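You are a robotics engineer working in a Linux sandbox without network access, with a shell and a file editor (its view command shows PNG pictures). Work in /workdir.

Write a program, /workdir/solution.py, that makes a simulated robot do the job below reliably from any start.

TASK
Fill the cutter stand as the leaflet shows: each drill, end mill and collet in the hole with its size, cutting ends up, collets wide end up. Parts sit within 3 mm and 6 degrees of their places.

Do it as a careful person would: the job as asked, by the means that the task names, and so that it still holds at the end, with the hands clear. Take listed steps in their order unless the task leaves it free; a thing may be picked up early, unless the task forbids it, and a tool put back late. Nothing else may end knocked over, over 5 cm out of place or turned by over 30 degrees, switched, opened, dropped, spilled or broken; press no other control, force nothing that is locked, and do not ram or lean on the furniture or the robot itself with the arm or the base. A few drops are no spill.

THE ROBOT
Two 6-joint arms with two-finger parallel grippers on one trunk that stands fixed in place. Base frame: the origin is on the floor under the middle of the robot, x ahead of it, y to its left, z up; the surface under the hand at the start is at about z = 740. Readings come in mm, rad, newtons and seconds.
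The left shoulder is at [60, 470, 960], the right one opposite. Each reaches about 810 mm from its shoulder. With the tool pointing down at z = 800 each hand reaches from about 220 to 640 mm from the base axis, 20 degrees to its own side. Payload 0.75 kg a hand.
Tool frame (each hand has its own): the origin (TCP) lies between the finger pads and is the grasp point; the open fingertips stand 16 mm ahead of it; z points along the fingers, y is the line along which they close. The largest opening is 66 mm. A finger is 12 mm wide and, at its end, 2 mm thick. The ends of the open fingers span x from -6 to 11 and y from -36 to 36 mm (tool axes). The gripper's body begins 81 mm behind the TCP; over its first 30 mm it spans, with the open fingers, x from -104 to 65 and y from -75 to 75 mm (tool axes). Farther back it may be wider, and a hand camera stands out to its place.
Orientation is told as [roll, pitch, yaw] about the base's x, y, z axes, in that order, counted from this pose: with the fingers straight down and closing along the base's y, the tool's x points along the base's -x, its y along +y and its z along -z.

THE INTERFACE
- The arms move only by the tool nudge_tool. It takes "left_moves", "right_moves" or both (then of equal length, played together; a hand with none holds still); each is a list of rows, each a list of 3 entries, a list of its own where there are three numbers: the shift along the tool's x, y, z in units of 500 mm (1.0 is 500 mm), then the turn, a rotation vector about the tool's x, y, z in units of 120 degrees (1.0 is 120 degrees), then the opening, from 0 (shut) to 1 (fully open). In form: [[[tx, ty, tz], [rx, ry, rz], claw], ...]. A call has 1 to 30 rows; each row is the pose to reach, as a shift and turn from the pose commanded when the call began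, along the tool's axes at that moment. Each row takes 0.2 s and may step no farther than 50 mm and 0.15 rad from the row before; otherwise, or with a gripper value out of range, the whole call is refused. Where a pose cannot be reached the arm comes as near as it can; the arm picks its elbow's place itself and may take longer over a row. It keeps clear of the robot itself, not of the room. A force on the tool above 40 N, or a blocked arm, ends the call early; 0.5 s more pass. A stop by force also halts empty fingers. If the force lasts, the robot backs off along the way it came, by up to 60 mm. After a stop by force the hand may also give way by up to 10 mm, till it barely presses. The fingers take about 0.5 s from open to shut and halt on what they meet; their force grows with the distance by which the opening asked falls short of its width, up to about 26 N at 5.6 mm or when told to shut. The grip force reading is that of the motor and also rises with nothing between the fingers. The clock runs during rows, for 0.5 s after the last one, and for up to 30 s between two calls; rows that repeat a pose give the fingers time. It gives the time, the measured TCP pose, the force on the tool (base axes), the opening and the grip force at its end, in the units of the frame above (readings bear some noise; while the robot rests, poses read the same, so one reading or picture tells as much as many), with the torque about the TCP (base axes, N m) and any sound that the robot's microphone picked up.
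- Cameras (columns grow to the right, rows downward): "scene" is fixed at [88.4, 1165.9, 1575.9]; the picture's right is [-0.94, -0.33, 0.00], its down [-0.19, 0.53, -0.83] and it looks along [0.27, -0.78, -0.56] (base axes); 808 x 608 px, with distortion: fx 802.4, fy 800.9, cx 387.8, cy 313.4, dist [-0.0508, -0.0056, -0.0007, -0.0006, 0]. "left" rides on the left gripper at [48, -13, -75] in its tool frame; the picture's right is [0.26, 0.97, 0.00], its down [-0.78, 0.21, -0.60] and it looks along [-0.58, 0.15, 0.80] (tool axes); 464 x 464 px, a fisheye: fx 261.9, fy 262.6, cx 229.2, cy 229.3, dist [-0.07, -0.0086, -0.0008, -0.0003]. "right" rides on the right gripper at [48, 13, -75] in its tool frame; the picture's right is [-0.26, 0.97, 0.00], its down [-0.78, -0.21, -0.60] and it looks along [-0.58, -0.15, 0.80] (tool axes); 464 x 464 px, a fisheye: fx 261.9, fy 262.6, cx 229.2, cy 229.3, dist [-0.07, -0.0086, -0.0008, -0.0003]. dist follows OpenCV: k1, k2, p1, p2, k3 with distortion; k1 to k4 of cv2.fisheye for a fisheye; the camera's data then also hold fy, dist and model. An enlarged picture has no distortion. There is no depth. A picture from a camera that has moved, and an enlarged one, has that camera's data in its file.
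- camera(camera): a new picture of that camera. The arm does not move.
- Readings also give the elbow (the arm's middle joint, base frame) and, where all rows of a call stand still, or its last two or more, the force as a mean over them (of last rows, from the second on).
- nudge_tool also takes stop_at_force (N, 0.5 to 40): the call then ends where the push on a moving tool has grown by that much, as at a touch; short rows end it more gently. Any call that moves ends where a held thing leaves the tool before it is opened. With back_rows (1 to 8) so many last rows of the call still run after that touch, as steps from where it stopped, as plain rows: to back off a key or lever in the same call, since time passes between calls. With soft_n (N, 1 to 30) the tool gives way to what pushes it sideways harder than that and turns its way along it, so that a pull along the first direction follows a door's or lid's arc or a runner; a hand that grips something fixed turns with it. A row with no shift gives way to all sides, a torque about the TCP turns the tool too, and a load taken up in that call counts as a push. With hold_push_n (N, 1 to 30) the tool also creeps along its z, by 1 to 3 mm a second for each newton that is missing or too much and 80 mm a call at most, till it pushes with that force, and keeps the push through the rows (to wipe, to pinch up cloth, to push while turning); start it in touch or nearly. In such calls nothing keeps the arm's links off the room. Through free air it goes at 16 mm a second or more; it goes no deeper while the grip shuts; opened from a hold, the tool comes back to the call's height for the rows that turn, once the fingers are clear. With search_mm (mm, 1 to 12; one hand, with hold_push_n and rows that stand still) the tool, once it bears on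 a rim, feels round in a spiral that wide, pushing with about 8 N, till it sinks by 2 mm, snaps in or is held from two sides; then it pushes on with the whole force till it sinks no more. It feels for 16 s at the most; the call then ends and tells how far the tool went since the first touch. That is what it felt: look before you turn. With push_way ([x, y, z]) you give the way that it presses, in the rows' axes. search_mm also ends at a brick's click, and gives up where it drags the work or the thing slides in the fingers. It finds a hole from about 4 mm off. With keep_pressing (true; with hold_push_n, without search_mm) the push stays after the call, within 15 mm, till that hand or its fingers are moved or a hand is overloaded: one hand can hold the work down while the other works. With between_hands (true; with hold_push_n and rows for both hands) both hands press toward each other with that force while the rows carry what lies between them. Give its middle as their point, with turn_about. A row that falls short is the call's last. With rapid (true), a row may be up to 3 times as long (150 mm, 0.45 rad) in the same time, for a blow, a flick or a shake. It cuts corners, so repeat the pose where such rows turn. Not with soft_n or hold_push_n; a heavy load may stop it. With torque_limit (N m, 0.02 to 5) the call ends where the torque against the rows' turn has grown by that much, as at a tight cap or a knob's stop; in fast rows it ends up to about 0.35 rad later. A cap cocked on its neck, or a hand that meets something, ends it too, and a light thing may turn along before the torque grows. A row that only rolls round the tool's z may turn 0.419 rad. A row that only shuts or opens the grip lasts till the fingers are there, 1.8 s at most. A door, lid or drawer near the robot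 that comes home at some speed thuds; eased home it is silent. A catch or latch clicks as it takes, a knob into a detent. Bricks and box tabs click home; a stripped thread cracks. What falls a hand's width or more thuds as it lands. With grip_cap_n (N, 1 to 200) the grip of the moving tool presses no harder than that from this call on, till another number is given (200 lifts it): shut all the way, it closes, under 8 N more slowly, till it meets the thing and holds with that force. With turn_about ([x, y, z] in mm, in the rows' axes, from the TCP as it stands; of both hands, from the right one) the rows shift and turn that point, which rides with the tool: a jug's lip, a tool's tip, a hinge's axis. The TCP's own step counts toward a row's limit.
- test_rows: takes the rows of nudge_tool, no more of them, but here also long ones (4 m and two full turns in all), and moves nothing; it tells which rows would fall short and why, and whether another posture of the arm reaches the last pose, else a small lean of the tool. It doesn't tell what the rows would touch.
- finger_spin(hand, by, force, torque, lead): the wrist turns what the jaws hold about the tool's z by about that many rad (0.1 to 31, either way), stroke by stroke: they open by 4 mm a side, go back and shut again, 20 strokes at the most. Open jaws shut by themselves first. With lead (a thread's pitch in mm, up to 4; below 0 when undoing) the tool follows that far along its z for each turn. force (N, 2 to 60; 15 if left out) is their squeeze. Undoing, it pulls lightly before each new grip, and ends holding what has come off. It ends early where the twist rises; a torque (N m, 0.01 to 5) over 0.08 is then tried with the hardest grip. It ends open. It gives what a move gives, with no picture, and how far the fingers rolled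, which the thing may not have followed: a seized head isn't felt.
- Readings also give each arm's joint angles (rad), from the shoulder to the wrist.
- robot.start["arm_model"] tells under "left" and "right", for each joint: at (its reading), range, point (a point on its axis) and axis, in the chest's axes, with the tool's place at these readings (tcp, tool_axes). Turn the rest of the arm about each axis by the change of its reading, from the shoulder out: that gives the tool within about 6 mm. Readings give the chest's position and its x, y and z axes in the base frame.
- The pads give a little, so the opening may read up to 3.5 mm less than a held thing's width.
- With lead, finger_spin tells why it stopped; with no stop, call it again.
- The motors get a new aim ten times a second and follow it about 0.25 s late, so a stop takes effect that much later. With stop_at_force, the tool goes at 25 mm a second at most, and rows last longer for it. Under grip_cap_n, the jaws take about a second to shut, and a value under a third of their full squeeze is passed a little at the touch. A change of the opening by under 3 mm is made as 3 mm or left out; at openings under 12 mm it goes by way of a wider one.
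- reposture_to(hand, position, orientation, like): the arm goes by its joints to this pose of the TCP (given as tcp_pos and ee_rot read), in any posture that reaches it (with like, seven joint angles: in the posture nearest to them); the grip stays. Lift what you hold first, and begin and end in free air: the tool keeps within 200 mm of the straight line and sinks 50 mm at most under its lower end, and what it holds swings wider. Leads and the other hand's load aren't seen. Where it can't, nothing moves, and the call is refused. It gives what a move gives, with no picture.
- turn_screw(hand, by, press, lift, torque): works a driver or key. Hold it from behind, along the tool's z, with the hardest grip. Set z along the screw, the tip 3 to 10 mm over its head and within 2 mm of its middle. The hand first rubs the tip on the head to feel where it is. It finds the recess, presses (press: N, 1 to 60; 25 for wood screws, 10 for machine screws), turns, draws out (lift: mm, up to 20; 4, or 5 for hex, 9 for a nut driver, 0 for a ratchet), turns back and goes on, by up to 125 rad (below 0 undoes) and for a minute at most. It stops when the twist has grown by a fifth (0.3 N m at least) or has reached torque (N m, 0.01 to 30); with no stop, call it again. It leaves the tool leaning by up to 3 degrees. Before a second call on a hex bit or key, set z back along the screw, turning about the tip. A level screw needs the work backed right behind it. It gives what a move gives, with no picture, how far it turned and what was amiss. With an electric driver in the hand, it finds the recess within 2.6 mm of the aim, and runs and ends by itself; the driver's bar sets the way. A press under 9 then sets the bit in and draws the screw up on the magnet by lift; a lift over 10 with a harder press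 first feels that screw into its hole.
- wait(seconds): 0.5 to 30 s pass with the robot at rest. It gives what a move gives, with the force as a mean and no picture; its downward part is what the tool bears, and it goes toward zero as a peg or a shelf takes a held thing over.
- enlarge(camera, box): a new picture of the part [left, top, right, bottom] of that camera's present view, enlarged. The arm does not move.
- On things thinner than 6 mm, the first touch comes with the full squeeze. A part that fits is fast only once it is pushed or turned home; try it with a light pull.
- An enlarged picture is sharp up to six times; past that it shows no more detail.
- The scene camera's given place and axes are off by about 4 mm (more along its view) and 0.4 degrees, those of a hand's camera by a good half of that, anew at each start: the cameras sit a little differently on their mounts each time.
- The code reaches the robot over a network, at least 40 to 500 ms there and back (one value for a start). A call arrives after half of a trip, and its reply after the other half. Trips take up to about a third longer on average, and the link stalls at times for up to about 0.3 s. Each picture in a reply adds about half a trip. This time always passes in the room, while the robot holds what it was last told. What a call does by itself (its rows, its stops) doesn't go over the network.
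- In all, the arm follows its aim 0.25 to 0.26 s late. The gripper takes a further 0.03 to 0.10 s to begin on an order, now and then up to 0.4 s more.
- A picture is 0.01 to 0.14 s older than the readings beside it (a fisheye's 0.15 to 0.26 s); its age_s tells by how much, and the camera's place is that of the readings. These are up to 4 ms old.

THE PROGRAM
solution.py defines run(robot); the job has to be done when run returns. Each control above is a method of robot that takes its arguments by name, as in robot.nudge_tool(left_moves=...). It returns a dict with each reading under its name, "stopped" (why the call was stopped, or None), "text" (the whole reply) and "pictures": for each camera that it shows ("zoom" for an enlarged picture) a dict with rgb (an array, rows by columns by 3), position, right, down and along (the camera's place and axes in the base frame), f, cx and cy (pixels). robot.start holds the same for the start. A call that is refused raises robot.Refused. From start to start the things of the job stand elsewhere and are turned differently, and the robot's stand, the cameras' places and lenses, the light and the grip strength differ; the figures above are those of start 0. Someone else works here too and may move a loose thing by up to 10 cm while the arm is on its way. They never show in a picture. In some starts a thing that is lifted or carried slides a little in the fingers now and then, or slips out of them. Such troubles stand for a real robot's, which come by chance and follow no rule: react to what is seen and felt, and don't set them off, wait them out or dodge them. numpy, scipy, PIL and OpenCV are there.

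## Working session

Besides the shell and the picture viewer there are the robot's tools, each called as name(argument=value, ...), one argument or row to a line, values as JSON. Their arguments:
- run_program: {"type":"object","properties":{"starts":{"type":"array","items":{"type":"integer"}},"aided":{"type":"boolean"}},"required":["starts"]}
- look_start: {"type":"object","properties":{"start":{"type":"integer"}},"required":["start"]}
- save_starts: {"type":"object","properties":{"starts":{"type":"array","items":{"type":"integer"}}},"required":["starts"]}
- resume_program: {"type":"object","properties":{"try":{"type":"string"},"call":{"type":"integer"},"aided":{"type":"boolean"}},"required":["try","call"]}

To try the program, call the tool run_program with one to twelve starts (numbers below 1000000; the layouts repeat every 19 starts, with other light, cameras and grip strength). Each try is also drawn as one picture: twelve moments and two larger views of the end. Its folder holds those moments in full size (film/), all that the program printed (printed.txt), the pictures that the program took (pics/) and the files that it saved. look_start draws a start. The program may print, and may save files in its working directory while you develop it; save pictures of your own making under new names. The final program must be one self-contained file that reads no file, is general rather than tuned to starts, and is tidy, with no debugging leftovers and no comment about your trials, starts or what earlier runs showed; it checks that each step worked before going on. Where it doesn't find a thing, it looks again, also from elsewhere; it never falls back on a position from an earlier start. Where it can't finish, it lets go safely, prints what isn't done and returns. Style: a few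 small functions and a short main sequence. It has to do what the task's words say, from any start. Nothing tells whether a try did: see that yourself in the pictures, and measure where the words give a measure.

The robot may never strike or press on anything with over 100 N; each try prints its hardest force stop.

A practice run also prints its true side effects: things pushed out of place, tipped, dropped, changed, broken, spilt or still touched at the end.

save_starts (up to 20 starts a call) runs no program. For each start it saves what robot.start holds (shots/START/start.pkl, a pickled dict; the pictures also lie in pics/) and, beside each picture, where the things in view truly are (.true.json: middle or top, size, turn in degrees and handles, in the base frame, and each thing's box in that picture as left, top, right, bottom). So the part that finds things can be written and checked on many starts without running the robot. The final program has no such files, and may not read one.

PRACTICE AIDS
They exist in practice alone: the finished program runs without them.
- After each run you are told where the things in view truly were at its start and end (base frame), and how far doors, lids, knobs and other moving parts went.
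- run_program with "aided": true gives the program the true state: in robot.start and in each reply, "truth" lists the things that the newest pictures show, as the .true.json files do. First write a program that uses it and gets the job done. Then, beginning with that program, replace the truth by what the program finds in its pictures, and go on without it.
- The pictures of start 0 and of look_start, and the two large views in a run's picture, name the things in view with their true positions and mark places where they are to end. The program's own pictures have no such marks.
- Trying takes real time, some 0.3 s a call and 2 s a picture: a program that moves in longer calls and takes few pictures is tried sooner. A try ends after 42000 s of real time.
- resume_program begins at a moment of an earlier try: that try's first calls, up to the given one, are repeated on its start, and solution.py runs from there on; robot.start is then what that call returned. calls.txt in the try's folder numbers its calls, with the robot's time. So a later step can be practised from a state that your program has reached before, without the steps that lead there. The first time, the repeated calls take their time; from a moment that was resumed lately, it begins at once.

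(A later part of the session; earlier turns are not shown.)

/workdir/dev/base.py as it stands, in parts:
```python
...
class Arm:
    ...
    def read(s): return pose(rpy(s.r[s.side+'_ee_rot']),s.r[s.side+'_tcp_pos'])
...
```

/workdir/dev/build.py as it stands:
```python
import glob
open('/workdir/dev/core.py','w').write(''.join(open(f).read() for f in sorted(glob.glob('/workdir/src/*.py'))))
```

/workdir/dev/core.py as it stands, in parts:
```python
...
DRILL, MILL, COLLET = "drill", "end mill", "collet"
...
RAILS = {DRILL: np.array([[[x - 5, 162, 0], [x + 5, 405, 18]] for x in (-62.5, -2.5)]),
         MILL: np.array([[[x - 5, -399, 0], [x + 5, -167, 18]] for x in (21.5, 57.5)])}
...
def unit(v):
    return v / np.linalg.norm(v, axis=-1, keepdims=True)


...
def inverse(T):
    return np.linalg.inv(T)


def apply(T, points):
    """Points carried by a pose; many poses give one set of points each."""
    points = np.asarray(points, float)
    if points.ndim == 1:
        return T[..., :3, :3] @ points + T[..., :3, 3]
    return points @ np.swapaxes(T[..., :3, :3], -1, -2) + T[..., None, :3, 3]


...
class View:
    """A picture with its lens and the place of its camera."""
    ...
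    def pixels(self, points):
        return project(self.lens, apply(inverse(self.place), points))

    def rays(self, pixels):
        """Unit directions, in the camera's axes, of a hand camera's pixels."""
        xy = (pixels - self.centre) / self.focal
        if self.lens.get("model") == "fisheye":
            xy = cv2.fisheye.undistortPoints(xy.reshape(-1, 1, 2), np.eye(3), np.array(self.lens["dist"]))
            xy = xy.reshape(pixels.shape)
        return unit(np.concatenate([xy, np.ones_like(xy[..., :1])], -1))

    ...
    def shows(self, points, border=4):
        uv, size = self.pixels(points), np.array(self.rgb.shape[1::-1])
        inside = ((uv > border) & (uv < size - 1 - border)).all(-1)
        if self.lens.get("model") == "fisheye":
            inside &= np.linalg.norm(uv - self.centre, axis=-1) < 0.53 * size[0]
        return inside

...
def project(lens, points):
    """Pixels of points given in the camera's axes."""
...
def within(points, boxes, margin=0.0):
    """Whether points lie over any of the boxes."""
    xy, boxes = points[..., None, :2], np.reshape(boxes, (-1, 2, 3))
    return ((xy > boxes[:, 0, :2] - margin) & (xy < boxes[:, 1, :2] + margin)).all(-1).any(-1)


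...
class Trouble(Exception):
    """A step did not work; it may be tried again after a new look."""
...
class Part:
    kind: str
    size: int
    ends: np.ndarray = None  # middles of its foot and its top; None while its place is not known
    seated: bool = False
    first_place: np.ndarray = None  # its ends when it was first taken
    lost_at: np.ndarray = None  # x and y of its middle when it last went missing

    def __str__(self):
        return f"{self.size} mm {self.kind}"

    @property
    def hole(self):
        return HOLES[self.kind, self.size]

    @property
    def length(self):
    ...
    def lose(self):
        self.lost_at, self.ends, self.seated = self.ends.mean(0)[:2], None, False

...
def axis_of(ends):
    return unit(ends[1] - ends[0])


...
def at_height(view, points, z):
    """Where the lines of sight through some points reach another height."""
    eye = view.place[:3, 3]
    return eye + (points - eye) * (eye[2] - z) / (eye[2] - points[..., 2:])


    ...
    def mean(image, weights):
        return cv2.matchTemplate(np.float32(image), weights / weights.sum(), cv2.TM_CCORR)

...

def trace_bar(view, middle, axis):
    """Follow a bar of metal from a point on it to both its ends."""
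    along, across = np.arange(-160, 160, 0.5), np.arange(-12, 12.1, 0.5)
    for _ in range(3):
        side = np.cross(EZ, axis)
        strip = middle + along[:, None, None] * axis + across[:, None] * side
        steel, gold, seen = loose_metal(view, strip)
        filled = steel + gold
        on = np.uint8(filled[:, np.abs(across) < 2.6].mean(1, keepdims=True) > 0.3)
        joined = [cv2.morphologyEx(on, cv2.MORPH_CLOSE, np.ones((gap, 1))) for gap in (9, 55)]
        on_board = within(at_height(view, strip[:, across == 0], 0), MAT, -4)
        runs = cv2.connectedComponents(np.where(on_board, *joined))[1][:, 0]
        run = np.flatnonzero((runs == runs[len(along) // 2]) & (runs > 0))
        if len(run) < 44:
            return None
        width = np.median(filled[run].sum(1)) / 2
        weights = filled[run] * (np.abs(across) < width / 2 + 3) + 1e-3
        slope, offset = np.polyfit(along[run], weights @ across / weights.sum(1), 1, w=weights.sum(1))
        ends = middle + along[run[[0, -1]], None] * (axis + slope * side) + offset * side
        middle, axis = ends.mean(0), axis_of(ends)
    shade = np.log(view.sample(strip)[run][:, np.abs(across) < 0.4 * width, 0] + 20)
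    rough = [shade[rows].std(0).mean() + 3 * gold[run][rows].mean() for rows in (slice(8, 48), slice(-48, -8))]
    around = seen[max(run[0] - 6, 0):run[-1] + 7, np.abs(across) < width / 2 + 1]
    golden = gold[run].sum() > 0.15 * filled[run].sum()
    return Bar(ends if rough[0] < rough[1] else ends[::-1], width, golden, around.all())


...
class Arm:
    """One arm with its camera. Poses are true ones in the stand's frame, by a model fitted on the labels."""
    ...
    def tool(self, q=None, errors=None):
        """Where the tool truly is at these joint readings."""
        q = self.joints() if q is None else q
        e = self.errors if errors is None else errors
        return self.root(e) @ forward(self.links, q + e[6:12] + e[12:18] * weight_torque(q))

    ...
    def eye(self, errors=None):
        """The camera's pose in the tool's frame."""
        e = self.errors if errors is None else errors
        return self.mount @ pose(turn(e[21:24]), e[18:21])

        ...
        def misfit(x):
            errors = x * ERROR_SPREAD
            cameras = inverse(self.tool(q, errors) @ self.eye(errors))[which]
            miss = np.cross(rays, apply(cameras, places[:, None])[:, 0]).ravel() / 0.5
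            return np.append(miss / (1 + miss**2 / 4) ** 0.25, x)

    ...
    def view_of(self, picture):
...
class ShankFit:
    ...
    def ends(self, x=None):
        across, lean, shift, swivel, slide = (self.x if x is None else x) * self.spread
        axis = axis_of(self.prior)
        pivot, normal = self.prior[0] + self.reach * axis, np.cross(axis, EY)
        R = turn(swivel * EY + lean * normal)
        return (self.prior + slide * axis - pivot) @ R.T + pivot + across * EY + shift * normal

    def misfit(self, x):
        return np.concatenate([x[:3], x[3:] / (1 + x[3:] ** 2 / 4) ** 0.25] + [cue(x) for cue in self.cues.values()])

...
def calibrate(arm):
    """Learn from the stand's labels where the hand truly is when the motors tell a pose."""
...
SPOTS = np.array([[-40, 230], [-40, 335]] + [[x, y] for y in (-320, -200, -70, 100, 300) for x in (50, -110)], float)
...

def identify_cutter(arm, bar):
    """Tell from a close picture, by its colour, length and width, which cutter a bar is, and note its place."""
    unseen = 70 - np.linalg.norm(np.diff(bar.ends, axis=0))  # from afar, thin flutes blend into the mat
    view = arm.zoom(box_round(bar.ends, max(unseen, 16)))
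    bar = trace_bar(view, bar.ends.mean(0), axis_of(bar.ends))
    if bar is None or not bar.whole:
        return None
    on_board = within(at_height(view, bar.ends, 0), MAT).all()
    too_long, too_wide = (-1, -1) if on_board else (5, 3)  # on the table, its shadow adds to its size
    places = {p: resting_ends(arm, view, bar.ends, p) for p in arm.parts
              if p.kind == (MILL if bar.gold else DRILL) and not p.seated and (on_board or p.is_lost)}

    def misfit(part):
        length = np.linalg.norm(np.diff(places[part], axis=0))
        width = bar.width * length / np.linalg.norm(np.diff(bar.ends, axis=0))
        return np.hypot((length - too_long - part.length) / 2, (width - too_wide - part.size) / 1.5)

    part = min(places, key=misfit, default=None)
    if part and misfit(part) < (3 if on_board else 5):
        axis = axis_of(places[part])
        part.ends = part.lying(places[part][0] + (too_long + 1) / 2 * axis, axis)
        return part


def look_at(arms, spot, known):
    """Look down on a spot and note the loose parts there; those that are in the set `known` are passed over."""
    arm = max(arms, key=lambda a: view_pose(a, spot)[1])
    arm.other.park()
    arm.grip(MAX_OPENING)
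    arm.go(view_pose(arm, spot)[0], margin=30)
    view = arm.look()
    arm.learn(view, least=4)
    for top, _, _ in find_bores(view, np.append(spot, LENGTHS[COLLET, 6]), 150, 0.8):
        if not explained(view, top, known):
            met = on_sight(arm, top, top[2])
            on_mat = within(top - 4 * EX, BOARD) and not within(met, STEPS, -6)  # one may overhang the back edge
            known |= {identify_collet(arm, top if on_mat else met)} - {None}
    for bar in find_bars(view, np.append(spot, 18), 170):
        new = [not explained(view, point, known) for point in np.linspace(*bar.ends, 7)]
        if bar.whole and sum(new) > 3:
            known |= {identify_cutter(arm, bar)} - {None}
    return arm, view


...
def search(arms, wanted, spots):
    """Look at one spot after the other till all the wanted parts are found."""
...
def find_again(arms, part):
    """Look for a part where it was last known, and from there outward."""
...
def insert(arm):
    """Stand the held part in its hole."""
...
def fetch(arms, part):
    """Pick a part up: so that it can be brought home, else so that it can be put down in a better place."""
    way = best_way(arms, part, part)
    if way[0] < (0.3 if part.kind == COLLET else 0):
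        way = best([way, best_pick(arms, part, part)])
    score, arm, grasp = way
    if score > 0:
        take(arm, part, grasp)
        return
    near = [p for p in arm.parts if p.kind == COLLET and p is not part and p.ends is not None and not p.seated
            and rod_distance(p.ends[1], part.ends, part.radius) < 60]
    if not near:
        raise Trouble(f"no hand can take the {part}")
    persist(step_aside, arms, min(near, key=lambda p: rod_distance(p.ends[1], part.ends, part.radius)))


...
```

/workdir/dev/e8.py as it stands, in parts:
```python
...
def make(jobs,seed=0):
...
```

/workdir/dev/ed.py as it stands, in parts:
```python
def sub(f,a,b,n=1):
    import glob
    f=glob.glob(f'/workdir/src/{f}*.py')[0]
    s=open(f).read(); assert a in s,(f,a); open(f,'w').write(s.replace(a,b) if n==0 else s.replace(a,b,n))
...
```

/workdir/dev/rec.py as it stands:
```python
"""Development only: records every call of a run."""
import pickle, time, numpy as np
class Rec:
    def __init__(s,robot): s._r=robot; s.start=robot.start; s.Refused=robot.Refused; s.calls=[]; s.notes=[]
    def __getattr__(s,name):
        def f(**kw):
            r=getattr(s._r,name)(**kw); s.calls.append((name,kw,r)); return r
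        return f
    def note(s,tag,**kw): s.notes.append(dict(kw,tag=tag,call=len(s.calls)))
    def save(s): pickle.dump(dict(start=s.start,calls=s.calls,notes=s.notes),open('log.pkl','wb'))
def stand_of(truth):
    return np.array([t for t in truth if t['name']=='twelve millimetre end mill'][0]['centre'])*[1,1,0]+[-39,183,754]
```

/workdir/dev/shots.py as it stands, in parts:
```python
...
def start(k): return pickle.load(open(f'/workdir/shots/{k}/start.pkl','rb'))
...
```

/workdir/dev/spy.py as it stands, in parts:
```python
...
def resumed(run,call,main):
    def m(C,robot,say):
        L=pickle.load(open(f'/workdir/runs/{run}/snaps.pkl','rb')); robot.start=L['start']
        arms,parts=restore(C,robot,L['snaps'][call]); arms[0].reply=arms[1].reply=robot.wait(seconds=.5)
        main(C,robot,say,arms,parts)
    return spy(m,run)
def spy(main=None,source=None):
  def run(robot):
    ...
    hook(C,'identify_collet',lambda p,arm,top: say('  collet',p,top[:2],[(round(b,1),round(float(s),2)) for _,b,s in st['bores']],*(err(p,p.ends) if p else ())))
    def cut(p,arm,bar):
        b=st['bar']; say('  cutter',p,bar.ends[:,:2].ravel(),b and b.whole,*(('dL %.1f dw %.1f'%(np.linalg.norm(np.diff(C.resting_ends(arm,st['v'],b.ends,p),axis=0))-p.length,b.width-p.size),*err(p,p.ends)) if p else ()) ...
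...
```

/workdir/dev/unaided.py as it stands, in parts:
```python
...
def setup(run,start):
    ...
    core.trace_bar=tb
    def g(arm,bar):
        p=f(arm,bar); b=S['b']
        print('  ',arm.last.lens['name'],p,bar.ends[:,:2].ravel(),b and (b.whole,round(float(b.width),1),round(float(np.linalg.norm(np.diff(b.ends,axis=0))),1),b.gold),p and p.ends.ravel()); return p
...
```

View /workdir/v/a.png

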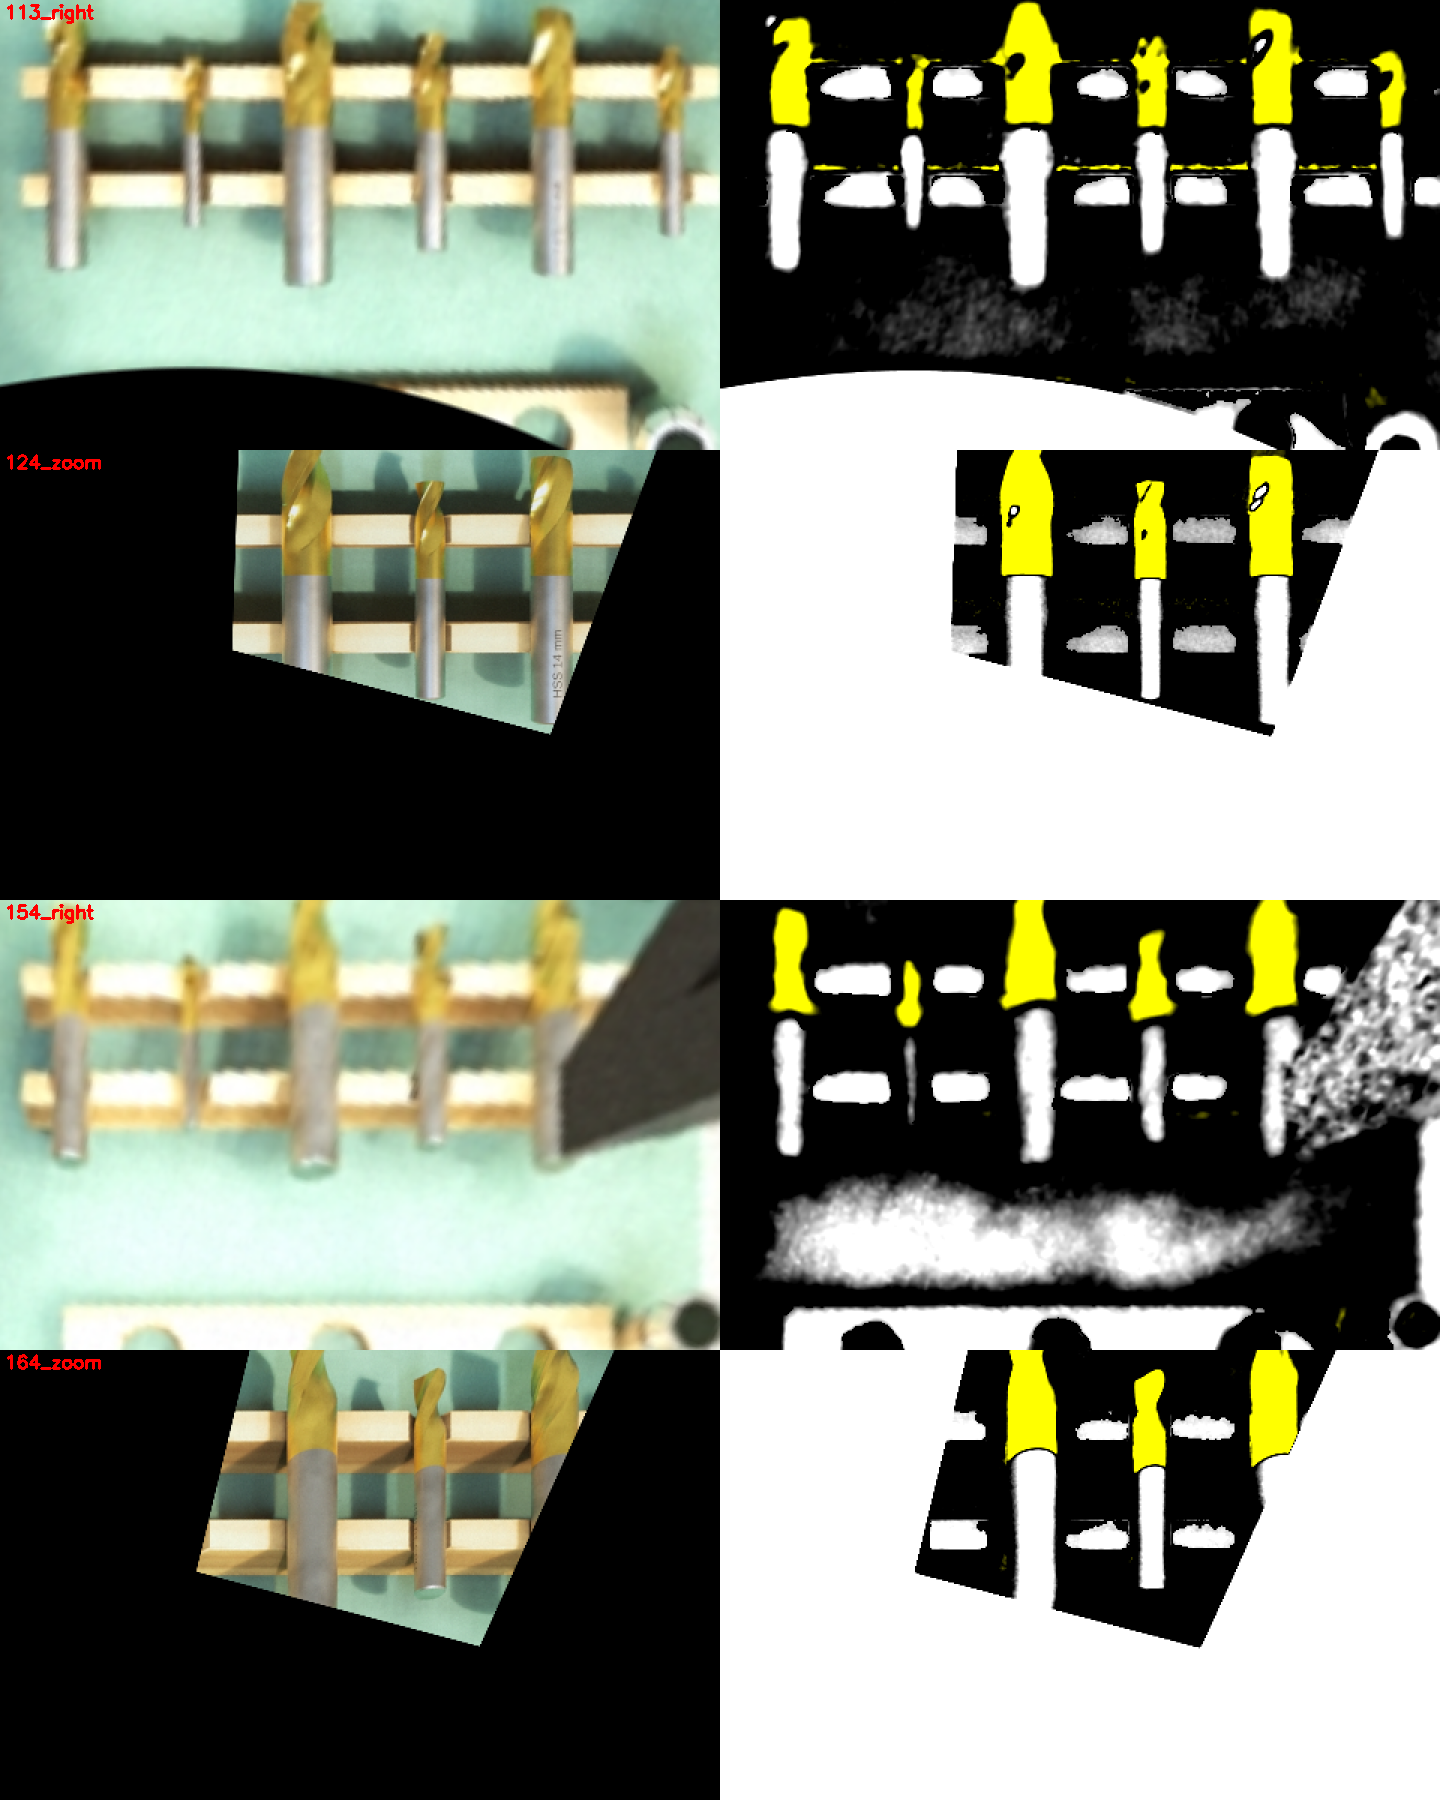

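```bash
cd /workdir && cat dev/ed.py && cat > dev/e_.py <<'E'
from ed import *
sub('36','''def trace_bar(view, middle, axis):''','''def is_rail(view, ends):
    """Whether a strip that gleams like steel is only the top of a rack's rail."""
    rails = np.vstack([*RAILS.values()])
    return within(at_height(view, np.linspace(*ends, 9), rails[0, 1, 2]), rails, 2).all()


def trace_bar(view, middle, axis):''')
sub('36','''        middle, axis = ends.mean(0), axis_of(ends)
    shade''','''        middle, axis = ends.mean(0), axis_of(ends)
    if is_rail(view, ends):
        return None
    shade''')
sub('35','''    lost_at: np.ndarray = None  # x and y of its middle when it last went missing
''','''    lost_at: np.ndarray = None  # x and y of its middle when it last went missing
    misfit: float = 0.0  # how far from its measures the bar was that was last taken for it
''')
sub('56','''def identify_cutter(arm, bar):
    """Tell from a close picture, by its colour, length and width, which cutter a bar is, and note its place."""''',
'''def identify_cutter(arm, bar, known):
    """Tell from a close picture, by its colour, length and width, which cutter a bar is, and note its place.

    A cutter that is known to lie elsewhere keeps that place unless this bar fits it better.
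    """''')
sub('56','''    if part and misfit(part) < (3 if on_board else 5):
        axis = axis_of(places[part])
''','''    if part and misfit(part) < (part.misfit if part in known else 3 if on_board else 5):
        axis, part.misfit = axis_of(places[part]), misfit(part)
''')
sub('56','identify_cutter(arm, bar)} - {None}','identify_cutter(arm, bar, known)} - {None}')
sub('60','''    if not near:
        raise Trouble(f"no hand can take the {part}")''','''    if not near:
        part.lose()
        find_again(arms, part)
        raise Trouble(f"no hand could take the {part} where it seemed to be")''')
E
cd dev && python3 e_.py && cd .. && cp dev/core.py dev/core044.py && python3 dev/build.py && sed -i 's/def cut(p,arm,bar):/def cut(p,arm,bar,*_):/' dev/spy.py && diff dev/core044.py dev/core.py
```

```text
def sub(f,a,b,n=1):
    import glob
    f=glob.glob(f'/workdir/src/{f}*.py')[0]
    s=open(f).read(); assert a in s,(f,a); open(f,'w').write(s.replace(a,b) if n==0 else s.replace(a,b,n))
def tail(f,marker,new):
    import glob
    f=glob.glob(f'/workdir/src/{f}*.py')[0]
    s=open(f).read(); open(f,'w').write(s[:s.index(marker)]+new)
def span(f,a,b,new):
    import glob
    f=glob.glob(f'/workdir/src/{f}*.py')[0]
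    s=open(f).read(); i=s.index(a); j=s.index(b,i); open(f,'w').write(s[:i]+new+s[j:])
369a370
>     misfit: float = 0.0  # how far from its measures the bar was that was last taken for it
602a604,609
> def is_rail(view, ends):
>     """Whether a strip that gleams like steel is only the top of a rack's rail."""
>     rails = np.vstack([*RAILS.values()])
>     return within(at_height(view, np.linspace(*ends, 9), rails[0, 1, 2]), rails, 2).all()
> 
> 
622a630,631
>     if is_rail(view, ends):
>         return None
1325,1326c1334,1338
< def identify_cutter(arm, bar):
<     """Tell from a close picture, by its colour, length and width, which cutter a bar is, and note its place."""
---
> def identify_cutter(arm, bar, known):
>     """Tell from a close picture, by its colour, length and width, which cutter a bar is, and note its place.
> 
>     A cutter that is known to lie elsewhere keeps that place unless this bar fits it better.
>     """
1343,1344c1355,1356
<     if part and misfit(part) < (3 if on_board else 5):
<         axis = axis_of(places[part])
---
>     if part and misfit(part) < (part.misfit if part in known else 3 if on_board else 5):
>         axis, part.misfit = axis_of(places[part]), misfit(part)
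1365c1377
<             known |= {identify_cutter(arm, bar)} - {None}
---
>             known |= {identify_cutter(arm, bar, known)} - {None}
1730c1742,1744
<         raise Trouble(f"no hand can take the {part}")
---
>         part.lose()
>         find_again(arms, part)
>         raise Trouble(f"no hand could take the {part} where it seemed to be")
```

save_starts(
  starts=[154,156,157,158,159,160,161,162,163],
)

```text
shots/154: start.pkl, pics/000_scene.true.json, pics/000_right.true.json, pics/000_left.true.json
shots/156: start.pkl, pics/000_scene.true.json, pics/000_right.true.json, pics/000_left.true.json
shots/157: start.pkl, pics/000_scene.true.json, pics/000_right.true.json, pics/000_left.true.json
shots/158: start.pkl, pics/000_scene.true.json, pics/000_right.true.json, pics/000_left.true.json
shots/159: start.pkl, pics/000_scene.true.json, pics/000_right.true.json, pics/000_left.true.json
shots/160: start.pkl, pics/000_scene.true.json, pics/000_right.true.json, pics/000_left.true.json
shots/161: start.pkl, pics/000_scene.true.json, pics/000_right.true.json, pics/000_left.true.json
shots/162: start.pkl, pics/000_scene.true.json, pics/000_right.true.json, pics/000_left.true.json
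shots/163: start.pkl, pics/000_scene.true.json, pics/000_right.true.json, pics/000_left.true.json
```

```bash
cd /workdir && md5sum solution.py dev/core.py dev/core044.py && cat > dev/t91.py <<'E'
"""Surveys of batch 044, replayed with the present core; zooms are matched by their direction."""
import sys; sys.path.insert(0,'/workdir/dev')
import unaided,core,io,contextlib
from unaided import *
def one(run,start):
    arms,parts,fs=setup(run,start)
    def load(f):
        d=json.load(open(f[:-4]+'.json')); d['rgb']=cv2.imread(f)[:,:,::-1].copy(); d['name']=os.path.basename(f)[:-4]; return d
    def zoom(a,points,least=80):
        zs=[]
        for f in fs:
            if 'zoom' not in f: break
            zs.append(f)
        want=unit(apply(inverse(a.tool()@a.eye()),points)).mean(0); c=[]
        for f in zs:
            d=json.load(open(f[:-4]+'.json')); n=cv2.imread(f).shape[0]
            c.append((np.linalg.norm(unit(np.array([(n/2-d['cx'])/d['f'],(n/2-d['cy'])/d['f'],1]))-unit(want)),f))
        if not c or min(c)[0]>0.06: print('   no such zoom'); a.last=a.view_of(a.wide); return a.last
        a.last=a.view_of(load(min(c)[1])); return a.last
    look=Arm.look
    def lk(a): v=look(a); a.wide=v.lens; return v
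    Arm.zoom,Arm.look=zoom,lk
    out=io.StringIO()
    with contextlib.redirect_stdout(out):
        for a in arms: calibrate(a)
        try: search(arms,parts,SPOTS)
        except End: pass
    print(start,'looks',out.getvalue().count('look '),'nozoom',out.getvalue().count('no such'))
    for p in parts:
        if p.kind!=COLLET or p.ends is None: print('   ',p,None if p.ends is None else p.ends.ravel(),'%.1f'%p.misfit)
for s in sys.argv[1:]: one(f'044_start{s}',s)
E
(python3 dev/t91.py 155 154 156 157 158 > /tmp/a.txt 2>&1 & python3 dev/t91.py 159 160 161 162 163 > /tmp/b.txt 2>&1; wait); head -16 /tmp/a.txt; cat /tmp/a.txt /tmp/b.txt | awk '/looks/{print; next} /None/{print; next} {m=$NF; if (m>1.6) print}'
```

```text
80ae9095d4e75d34e525310a3972eb43  solution.py
3458493fb85d704fbd076aaf916bb5d9  dev/core.py
80ae9095d4e75d34e525310a3972eb43  dev/core044.py
155 looks 24 nozoom 14
    6 mm drill [-91.8 352.4  16.    1.2 353.1  16. ] 1.0
    7 mm drill [-93.9 212.4  16.7  15.1 212.8  16.7] 1.7
    8 mm drill [-96.8 282.6  17.5  20.2 282.9  17.5] 0.7
    9 mm drill None 0.0
    10 mm drill [-100.1  177.2   18.9   32.9  178.3   18.9] 0.6
    11 mm drill [-101.5  247.4   19.6   40.5  248.4   19.6] 2.1
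    12 mm drill [-104.3  317.8   20.3   46.7  318.4   20.3] 0.8
    6 mm end mill [  11.3 -223.4   16.    68.3 -223.    16. ] 0.8
    8 mm end mill [   7.2 -384.7   17.5   70.2 -383.2   17.5] 0.9
    10 mm end mill [   2.4 -303.6   18.9   74.4 -303.5   18.9] 0.9
    12 mm end mill [  -3.9 -181.6   20.3   79.1 -184.2   20.3] 1.3
    14 mm end mill [  -1.5 -343.8   21.7   85.5 -342.3   21.7] 1.4
    16 mm end mill [  -8.9 -263.4   23.1   83.1 -264.2   23.1] 2.3
154 looks 26 nozoom 12
    6 mm drill [-92.  352.3  16.    1.  353.1  16. ] 1.2
155 looks 24 nozoom 14
    7 mm drill [-93.9 212.4  16.7  15.1 212.8  16.7] 1.7
    9 mm drill None 0.0
    11 mm drill [-101.5  247.4   19.6   40.5  248.4   19.6] 2.1
    16 mm end mill [  -8.9 -263.4   23.1   83.1 -264.2   23.1] 2.3
154 looks 26 nozoom 12
    11 mm drill [-101.7  247.5   19.6   40.3  248.6   19.6] 2.0
156 looks 24 nozoom 12
    7 mm drill [-93.7 213.   16.7  15.3 213.4  16.7] 1.8
    9 mm drill None 0.0
157 looks 24 nozoom 13
    7 mm drill [-93.4 212.7  16.7  15.6 213.2  16.7] 1.8
    9 mm drill [-97.5 387.8  18.2  27.5 388.3  18.2] 2.1
    11 mm drill [-101.5  247.7   19.6   40.5  248.6   19.6] 1.7
    6 mm end mill [  10.  -222.8   16.    67.  -224.3   16. ] 2.0
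158 looks 30 nozoom 22
    7 mm drill [-93.4 212.6  16.7  15.6 213.3  16.7] 2.3
    9 mm drill None 0.0
    16 mm end mill [  -3.2 -264.8   23.1   88.7 -261.2   23.1] 1.9
159 looks 24 nozoom 11
    7 mm drill [-93.7 212.7  16.7  15.3 213.   16.7] 1.8
    9 mm drill [-97.2 388.   18.2  27.8 388.1  18.2] 2.1
160 looks 24 nozoom 12
    6 mm drill [-92.5 353.4  16.    0.5 353.4  16. ] 2.7
    9 mm drill [-97.7 387.7  18.2  27.3 387.9  18.2] 2.0
161 looks 24 nozoom 10
    7 mm drill [-93.7 213.1  16.7  15.3 213.1  16.7] 1.9
    9 mm drill [-97.  387.5  18.2  28.  388.   18.2] 2.1
162 looks 24 nozoom 10
    7 mm drill [-93.9 212.7  16.7  15.1 213.   16.7] 1.8
    9 mm drill [-97.  387.5  18.2  28.  387.7  18.2] 2.1
163 looks 30 nozoom 13
    7 mm drill [-93.9 213.5  16.7  15.1 214.2  16.7] 2.3
    9 mm drill None 0.0
    11 mm drill [-101.5  248.7   19.6   40.5  249.4   19.6] 2.2
    14 mm end mill [  -2.6 -343.8   21.7   84.4 -343.2   21.7] 1.7
    16 mm end mill [  -8.3 -262.7   23.1   83.7 -264.1   23.1] 1.7
```

```bash
cd /workdir && python3 - <<'E'
s=open('dev/t91.py').read()
i=s.index("        want=unit("); j=s.index("    look=Arm.look")
s=s[:i]+'''        lens=a.robot.start['pictures'][a.side]; uv=project(lens,apply(inverse(a.tool()@a.eye()),points))
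        half=np.clip(np.ptp(uv,axis=0).max()/2,least/2,150); mid=np.clip((uv.min(0)+uv.max(0))/2,half,464-half)
        want=View(lens,np.eye(4)).rays(mid[None])[0]; c=[]
        for f in zs:
            d=json.load(open(f[:-4]+'.json')); n=cv2.imread(f).shape[0]
            c.append((np.linalg.norm(unit(np.array([(n/2-d['cx'])/d['f'],(n/2-d['cy'])/d['f'],1]))-want),f))
        dists.append(min(c)[0] if c else 9)
        if not c or min(c)[0]>0.15: print('   no such zoom'); a.last=a.view_of(a.wide); return a.last
        a.last=a.view_of(load(min(c)[1])); return a.last
    dists=[]
'''+s[j:]
s=s.replace("out.getvalue().count('no such'))","out.getvalue().count('no such'),np.round(100*np.array(dists)).astype(int))")
open('dev/t91.py','w').write(s)
E
(python3 dev/t91.py 155 154 156 157 158 > /tmp/a.txt 2>&1 & python3 dev/t91.py 159 160 161 162 163 > /tmp/b.txt 2>&1; wait); cat /tmp/a.txt /tmp/b.txt | awk '/looks/{print; next} /None/{print; next} {m=$NF; if (m>1.6) print}'
```

```text
155 looks 24 nozoom 4 [  9  14   7  10  12   8   7 900   3   1   1   1  10   6   5   4   2   1  16   1   1   6  17  15   9   4  13   4  10   2   5   5   7   1   1   7   5   4   5]
    16 mm end mill [  -7.7 -265.2   23.1   84.3 -262.7   23.1] 2.7
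154 looks 30 nozoom 0 [14  9  8 10 12  7  8  1  9  6 10  5  4  8  2  1  2  2  1  9  9  1]
    10 mm drill None 0.0
156 looks 24 nozoom 0 [14 10  7 12  7  9  9  3 10  4  9  6  5  8  1  1  1  1  2]
    10 mm drill None 0.0
157 looks 30 nozoom 2 [14 10 10 12  7  9  7  4  1 15 10  5  7 10  2  1  2  1 47 11  5  1]
    10 mm drill None 0.0
158 looks 30 nozoom 4 [ 14   9   9   7  12  10   7   3  11  13   5   5   7   1   1   2   4  14   6   5   8   2   2   1   7   4  17  24   5  15  22   1  15   9   8 900]
    10 mm drill None 0.0
    16 mm end mill [  -3.2 -264.8   23.1   88.8 -261.2   23.1] 1.9
159 looks 24 nozoom 1 [ 13  10  12   7  10   8   8 900  10   5   6   9   5   8   2   1   1   1   1   2]
160 looks 25 nozoom 0 [14 10  7 10 12  7  9  5  1  1  9  5 10  6  5  8  2  1  1  1]
    10 mm drill None 0.0
161 looks 24 nozoom 0 [14 10 12  8 10  9  7  1 10  9  6  5  5  8  2  1  1  2  2]
    10 mm drill None 0.0
162 looks 24 nozoom 1 [ 14  10   7   9   8  10  12 900   1   5  10   5   9   6   8   2   1   1   3   2]
163 looks 30 nozoom 1 [14 10  7  9 12  7  8  9  1  1  9 10  6  4  5  8  1  1  1 31  1  7]
    9 mm drill None 0.0
    10 mm drill None 0.0
    14 mm end mill [  -2.6 -343.8   21.7   84.4 -343.2   21.7] 1.7
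    16 mm end mill [  -7.8 -262.1   23.1   84.2 -263.5   23.1] 2.3
```

```bash
cd /workdir && python3 - <<'E'
s=open('dev/t91.py').read()
i=s.index("        lens=a.robot.start"); j=s.index("    dists=[]")
s=s[:i]+'''        c=[]; mid=points.mean(0); pts=mid+(points-mid)*0.8
        for f in zs:
            d=load(f); v=View(d,a.tool()@a.eye()); uv=v.pixels(pts); n=d['rgb'].shape[0]
            c.append((v.shows(pts).mean(),-np.abs(np.r_[uv.min(0),n-uv.max(0)]).max()/n,f))
        if not c or max(c)[0]<0.8: print('   no such zoom'); a.last=a.view_of(a.wide); return a.last
        a.last=a.view_of(load(max(c)[2])); return a.last
'''+s[j:]
s=s.replace(",np.round(100*np.array(dists)).astype(int))",")")
open('dev/t91.py','w').write(s)
E
(python3 dev/t91.py 155 154 156 157 158 > /tmp/a.txt 2>&1 & python3 dev/t91.py 159 160 161 162 163 > /tmp/b.txt 2>&1; wait); head -15 /tmp/a.txt; cat /tmp/a.txt /tmp/b.txt | awk '/looks/{print; next} /None/{print; next} {m=$NF; if (m>1.6) print}'
```

```text
155 looks 24 nozoom 0
    6 mm drill [-91.8 353.6  16.    1.2 353.6  16. ] 0.3
    7 mm drill [-94.4 212.9  16.7  14.6 213.3  16.7] 0.8
    8 mm drill [-96.3 283.2  17.5  20.7 283.6  17.5] 0.4
    9 mm drill [-98.5 388.3  18.2  26.5 388.2  18.2] 0.5
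    10 mm drill [-99.9 177.5  18.9  33.1 178.6  18.9] 0.3
    11 mm drill [-102.   248.    19.6   40.   248.6   19.6] 0.7
    12 mm drill [-103.8  318.6   20.3   47.2  318.9   20.3] 0.4
    6 mm end mill [  11.3 -223.4   16.    68.3 -223.    16. ] 0.8
    8 mm end mill [   7.2 -384.7   17.5   70.2 -383.2   17.5] 0.9
    10 mm end mill [   2.4 -303.6   18.9   74.4 -303.5   18.9] 0.9
    12 mm end mill [  -3.9 -181.6   20.3   79.1 -184.2   20.3] 1.3
    14 mm end mill [  -1.5 -343.8   21.7   85.5 -342.3   21.7] 1.4
    16 mm end mill [  -7.7 -265.2   23.1   84.3 -262.7   23.1] 2.7
154 looks 26 nozoom 0
155 looks 24 nozoom 0
    16 mm end mill [  -7.7 -265.2   23.1   84.3 -262.7   23.1] 2.7
154 looks 26 nozoom 0
156 looks 24 nozoom 0
157 looks 24 nozoom 0
158 looks 26 nozoom 0
    16 mm end mill [  -3.2 -264.8   23.1   88.8 -261.2   23.1] 1.9
159 looks 24 nozoom 0
160 looks 24 nozoom 0
161 looks 24 nozoom 0
    10 mm drill None 0.0
162 looks 24 nozoom 1
163 looks 24 nozoom 1
    14 mm end mill [  -2.6 -343.8   21.7   84.4 -343.2   21.7] 1.7
    16 mm end mill [  -7.8 -262.1   23.1   84.2 -263.5   23.1] 2.3
```

```bash
cd /workdir && sed -i 's/def g(arm,bar):/def g(arm,bar,*k):/; s/p=f(arm,bar);/p=f(arm,bar,*k);/' dev/unaided.py && python3 dev/unaided.py 044_start161 161 | sed -n 19,30p
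```

```text
look 094_left
   095_zoom 12 mm drill [-105.7  318.7   46.3  319.5] (np.True_, 11.3, 152.0, np.False_) [-104.3  319.1   20.3   46.7  319.4   20.3]
   097_zoom None [-97.  387.6  23.  388.1] None None
   098_zoom None [-100.7  177.4   31.3  178.6] None None
   099_zoom 7 mm drill [-93.5 213.2  10.5 213.2] (np.True_, 6.0, 107.0, np.False_) [-95.2 213.1  16.7  13.8 213.7  16.7]
   100_zoom None [-102.   248.2   37.5  249. ] None None
   101_zoom None [-97.8 282.8  18.2 283.1] (np.False_, 7.8, 91.0, np.False_) None
   102_zoom None [-92.  352.2   1.  352.4] None None
look 107_left
no zoom left
6 mm drill None
7 mm drill [-95.2 213.1  16.7  13.8 213.7  16.7]
```

View /workdir/runs/044_start158/film.png

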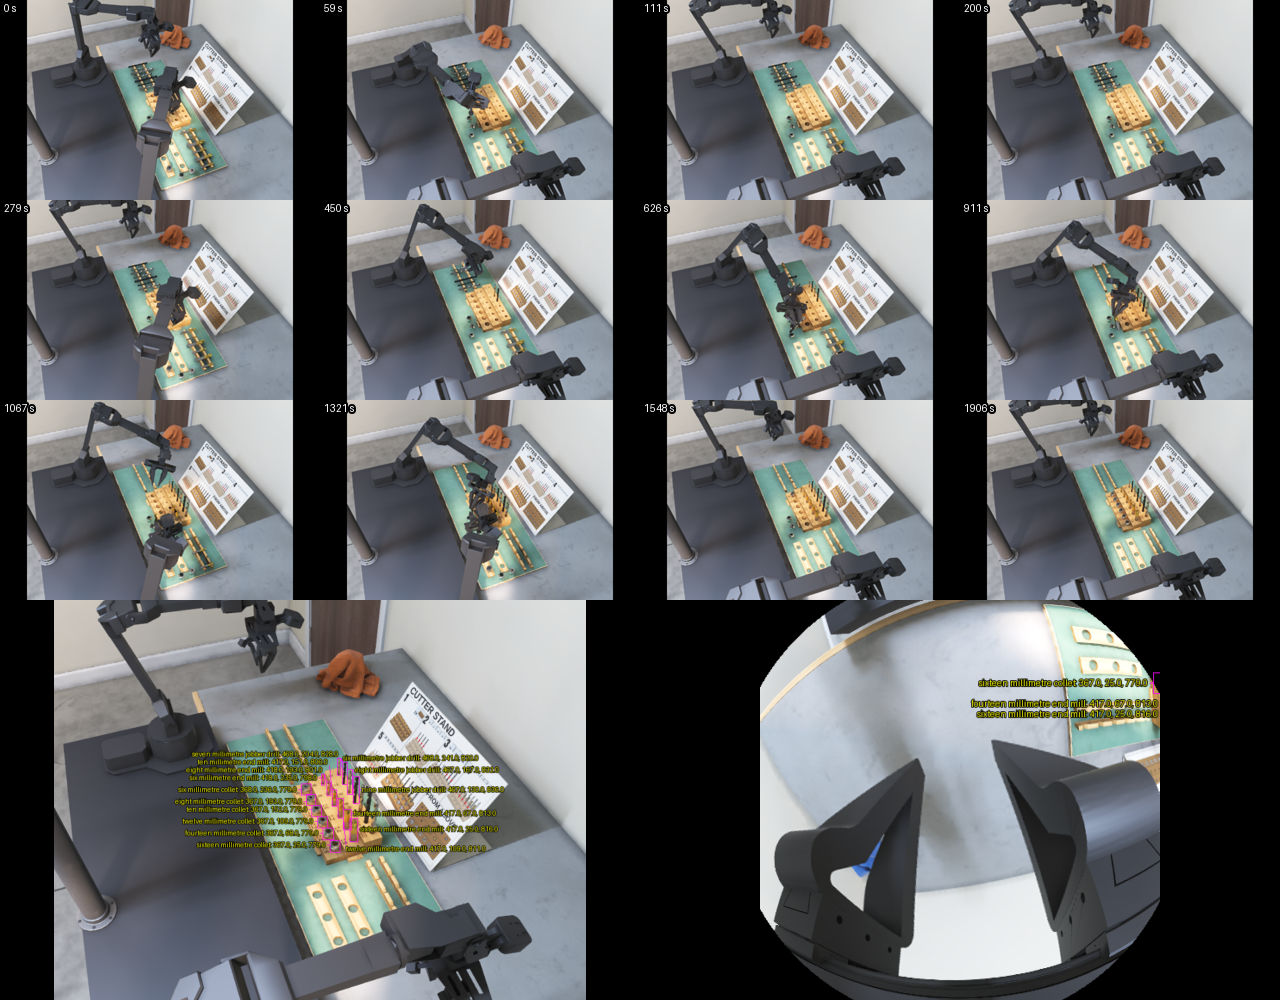

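```bash
cd /workdir && cat dev/e8.py; echo ------; cat dev/e4.py; ls runs | grep -E '^03[4-9]|^04[0-3]' | tr '\n' ' '; ls runs/041_start142
```

```text
"""Practice harness: lets go of parts over the table beside the mat, then has the program bring them home."""
import numpy as np
def drop(C,arms,p,xy,height,rng,say):
    for _ in range(8):
        if not C.holder(arms,p): C.attempt(arms,C.step_home,arms,p)
    arm=C.holder(arms,p); origin=p.ends.mean(0)[:2]
    if arm.sign*xy[1]<0: xy=(xy[0],-xy[1]); origin=np.array([origin[0],np.sign(xy[1])*max(abs(origin[1]),300)])
    yaw,tilt,roll=C.choices(np.arange(-90,91,15),np.arange(-30,61,15),np.arange(-90,91,30))
    R=C.facing(yaw,tilt,roll); T=C.pose(R,np.array([*xy,0.])-R@arm.grasp.mean(0)); b=arm.balls()
    T[:,2,3]+=C.TABLE+height-(C.apply(T,b[:,:3])[...,2]-b[:,3]).min(1)
    s=np.minimum(C.rating(arm,[T,C.shifted(T,40*C.EZ)],40,2.),.3)+rng.random(len(T))*.1
    if p.kind!=C.COLLET: s-=np.abs((R@C.axis_of(arm.grasp))[:,2])
    T=T[s.argmax()]; arm.other.park(); arm.go(C.shifted(T,40*C.EZ)); arm.slide(T); e=C.apply(T,arm.grasp)
    arm.held=None; arm.grip(50); arm.slide(C.shifted(T,50*C.EZ)); p.ends=None; p.lost_at=origin; say('DROPPED',p,e.ravel())
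def make(jobs,seed=0):
  def main(C,robot,say,arms,parts):
    rng=np.random.default_rng(seed); P={(p.kind,p.size):p for p in parts}
    for name,xy,h in jobs:
        p=P[name]
        try: drop(C,arms,p,xy,h,rng,say)
        except C.Trouble as t: say('no',t); C.recover(arms)
        C.persist(C.step_home,arms,p); say('RESULT',p,p.seated); print(p,p.seated)
    for a in arms: a.park()
  return main
------
"""Practice harness: lets go of parts while they are carried, to exercise the recovery."""
import numpy as np
def make(names,seed,drops=1):
  def main(C,robot,say,arms,parts):
    rng=np.random.default_rng(seed); st={'left':0}
    f=C.Arm.send
    def send(arm,commands):
        if arm.held and not arm.other.held and st['left'] and len(commands)>9 and arm.opening==0 and rng.random()<.45:
            st['left']-=1; k=int(rng.integers(3,len(commands)-2))
            f(arm,commands[:k]); say('  DROP',arm.held,C.apply(arm.tool(),arm.grasp).ravel())
            arm.opening=2*arm.held.radius+4; f(arm,[arm.command]*4); arm.opening=0; f(arm,[arm.command]*4)
            raise C.Trouble('let go by the harness')
        f(arm,commands)
    C.Arm.send=send
    for p in parts:
        if not p.seated and (names is None or (p.kind,p.size) in names):
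            st['left']=drops
            C.persist(C.step_home,arms,p)
            from spy import true_of
            say('RESULT',p,p.seated)
    for a in arms: a.park()
    print([str(p) for p in parts if not p.seated])
  return main
034_start136 034_start139 034_start140 035_start140 036_start140 037_start122 038_start117 039_start117 040_start140 041_start142 041_start143 041_start144 041_start145 041_start146 041_start147 041_start148 041_start149 041_start150 041_start151 041_start152 041_start153 042_start140 043_start147 calls.txt
film.png
out.txt
printed.txt
snaps.pkl
solution.py
```

```bash
cd /workdir && cat runs/040_start140/solution.py; echo; cat runs/042_start140/solution.py; echo; cat runs/043_start147/solution.py; echo; cat runs/040_start140/printed.txt | tail; python3 - <<'E'
import pickle
for r in ('041_start146','041_start149'):
    L=pickle.load(open(f'/workdir/runs/{r}/snaps.pkl','rb'))
    print(r,[(c,sum(p['seated'] for p in s['parts'])) for c,s in L['snaps'].items()][:40])
E
df -h /workdir | tail -1
```

```text
import sys; sys.path.insert(0,'/workdir/dev')
from spy import resumed
import e8,importlib; importlib.reload(e8)
d,m='drill','end mill'
run=resumed('034_start140',121,e8.make([((d,9),(-40,470),8),((d,8),(-100,480),15),((d,7),(20,460),10),((d,6),(-60,500),10),((m,16),(0,-470),10),((m,14),(60,-470),10),((m,12),(-60,-480),10),((m,6),(40,-450),10)]))

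import sys; sys.path.insert(0,'/workdir/dev')
from spy import resumed
import e9,importlib; importlib.reload(e9)
d,m,c='drill','end mill','collet'
run=resumed('034_start140',121,e9.make([((d,9),0),((d,12),1),((m,16),1),((m,6),1),((m,10),0),((c,6),0),((c,16),0)]))

import sys; sys.path.insert(0,'/workdir/dev')
from spy import resumed
import e4,importlib; importlib.reload(e4)
run=resumed('041_start147',279,e4.make(None,5,1))

9 mm drill True
Trouble: the left arm stopped: stopped in row 7 (left hand): the held thing left the tool; the commanded pose is now the measured one
8 mm drill True
7 mm drill True
6 mm drill True
16 mm end mill False
14 mm end mill False
12 mm end mill False
Trouble: the 6 mm end mill does not stand in its hole
6 mm end mill False
041_start146 [(108, 0), (117, 0), (132, np.int64(1)), (141, np.int64(1)), (156, np.int64(2)), (166, np.int64(2)), (182, np.int64(3)), (191, np.int64(3)), (205, np.int64(4)), (214, np.int64(4)), (228, np.int64(5)), (237, np.int64(5)), (251, np.int64(6)), (260, np.int64(6)), (274, np.int64(7)), (284, np.int64(7)), (299, np.int64(7)), (315, np.int64(8)), (325, np.int64(8)), (338, np.int64(8)), (353, np.int64(9)), (363, np.int64(9)), (378, np.int64(9)), (394, np.int64(10)), (404, np.int64(10)), (419, np.int64(10)), (436, np.int64(11)), (446, np.int64(11)), (459, np.int64(11)), (481, np.int64(12)), (491, np.int64(12)), (506, np.int64(12)), (522, np.int64(13)), (534, np.int64(13)), (538, np.int64(13)), (550, np.int64(13)), (561, np.int64(14)), (572, np.int64(14)), (584, np.int64(15)), (595, np.int64(15))]
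041_start149 [(120, 0), (129, 0), (143, np.int64(1)), (152, np.int64(1)), (168, np.int64(2)), (178, np.int64(2)), (193, np.int64(3)), (203, np.int64(3)), (218, np.int64(4)), (227, np.int64(4)), (241, np.int64(5)), (250, np.int64(5)), (265, np.int64(6)), (275, np.int64(6)), (290, np.int64(7)), (300, np.int64(7)), (315, np.int64(7)), (336, np.int64(8)), (346, np.int64(8)), (361, np.int64(8)), (376, np.int64(9)), (386, np.int64(9)), (401, np.int64(9)), (416, np.int64(10)), (426, np.int64(10)), (441, np.int64(10)), (456, np.int64(11)), (466, np.int64(11)), (478, np.int64(11)), (492, np.int64(12)), (501, np.int64(12)), (520, np.int64(12)), (534, np.int64(13)), (544, np.int64(13)), (548, np.int64(13)), (560, np.int64(13)), (571, np.int64(14)), (584, np.int64(14)), (590, np.int64(14)), (600, np.int64(14))]
/dev/vda        252G  3.2G   78G   4% /
```

```bash
cd /workdir && cp solution.py dev/solution044.py && cat > solution.py <<'E'
import sys; sys.path.insert(0,'/workdir/dev')
from spy import resumed
import e8,importlib; importlib.reload(e8)
d,m='drill','end mill'
run=resumed('034_start140',121,e8.make([((m,16),(0,-470),10),((m,14),(60,-470),10),((m,12),(-60,-480),10),((m,10),(-120,-460),10),((m,8),(-20,-445),10),((m,6),(40,-450),10)]))
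E
ls runs/034_start140
```

```text
calls.txt
film.png
out.txt
printed.txt
snaps.pkl
solution.py
```

resume_program(
  try="034_start140",
  call=121,
  aided=true,
)

```text
start 140: the program ran to its end; ended at 1336 s after 508 calls; force stops 0; side effects: none; picture: runs/047_start140/film.png
truly, at the start (base frame, mm): six millimetre collet middle [420.0, -353.0, 771.0], turned -171.0 degrees; eight millimetre collet middle [445.0, -245.0, 771.0], turned -90.0 degrees; ten millimetre collet middle [474.0, -192.0, 771.0], turned -127.0 degrees; twelve millimetre collet middle [445.0, -310.0, 771.0], turned -90.0 degrees; fourteen millimetre collet middle [384.0, -89.0, 771.0], turned -21.0 degrees; sixteen millimetre collet middle [371.0, -356.0, 771.0], turned -165.0 degrees; six millimetre end mill middle [548.0, -193.0, 770.0], turned -90.0 degrees; eight millimetre end mill middle [548.0, -353.0, 772.0], turned -90.0 degrees; ten millimetre end mill middle [548.0, -273.0, 773.0], turned -90.0 degrees; twelve millimetre end mill middle [548.0, -153.0, 774.0], turned -90.0 degrees; fourteen millimetre end mill middle [548.0, -313.0, 776.0], turned -90.0 degrees; sixteen millimetre end mill middle [548.0, -233.0, 777.0], turned -90.0 degrees; six millimetre jobber drill middle [464.0, 383.0, 770.0], turned -90.0 degrees; seven millimetre jobber drill middle [469.0, 243.0, 771.0], turned -90.0 degrees; eight millimetre jobber drill middle [472.0, 313.0, 772.0], turned -90.0 degrees; nine millimetre jobber drill middle [474.0, 418.0, 772.0], turned -90.0 degrees
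truly, at the end (base frame, mm): six millimetre collet middle [420.0, -353.0, 771.0], turned -171.0 degrees; eight millimetre collet middle [445.0, -245.0, 771.0], turned -90.0 degrees; ten millimetre collet middle [474.0, -192.0, 771.0], turned -127.0 degrees; twelve millimetre collet middle [445.0, -310.0, 771.0], turned -90.0 degrees; fourteen millimetre collet middle [384.0, -89.0, 771.0], turned -21.0 degrees; sixteen millimetre collet middle [371.0, -356.0, 771.0], turned -165.0 degrees; six millimetre end mill middle [517.0, 135.0, 799.0], turned -1.0 degrees; eight millimetre end mill middle [517.0, 93.0, 801.0], turned -25.0 degrees; ten millimetre end mill middle [517.0, 51.0, 806.0], turned 11.0 degrees; twelve millimetre end mill middle [517.0, 9.0, 811.0], turned 103.0 degrees; fourteen millimetre end mill middle [517.0, -33.0, 813.0], turned -8.0 degrees; sixteen millimetre end mill middle [517.0, -75.0, 816.0], turned 80.0 degrees; six millimetre jobber drill middle [464.0, 383.0, 770.0], turned -90.0 degrees; seven millimetre jobber drill middle [469.0, 243.0, 771.0], turned -90.0 degrees; eight millimetre jobber drill middle [472.0, 313.0, 772.0], turned -90.0 degrees; nine millimetre jobber drill middle [474.0, 418.0, 772.0], turned -90.0 degrees
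16 mm end mill True
14 mm end mill True
12 mm end mill True
10 mm end mill True
8 mm end mill True
6 mm end mill True
```

```bash
cd /workdir && grep -E 'DROPPED|RESULT|PRINT|no ' runs/047_start140/out.txt | cut -c1-170; cp dev/core.py solution.py && cp -r src src_048 && md5sum solution.py && awk 'length>120' solution.py | wc -l && python3 -c "import ast;ast.parse(open('solution.py').read())"
```

```text
[15] DROPPED 16 mm end mill [  44.4 -458.1    4.1  -44.4 -481.9    4. ]
[70] RESULT 16 mm end mill True
[84] DROPPED 14 mm end mill [  22.9 -492.6    6.    97.1 -447.4    2.7]
[141] RESULT 14 mm end mill True
[156] DROPPED 12 mm end mill [-101.5 -480.     3.6  -18.5 -480.     3.5]
[286] RESULT 12 mm end mill True
[301] DROPPED 10 mm end mill [-138.  -428.8    2.9 -102.  -491.2    3. ]
[350] RESULT 10 mm end mill True
[366] DROPPED 8 mm end mill [   6.9 -461.4    5.   -46.9 -428.6    2.5]
[413] RESULT 8 mm end mill True
[428] DROPPED 6 mm end mill [  19.8 -470.1    3.5   60.2 -429.9    3.6]
[507] RESULT 6 mm end mill True
3458493fb85d704fbd076aaf916bb5d9  solution.py
0
```

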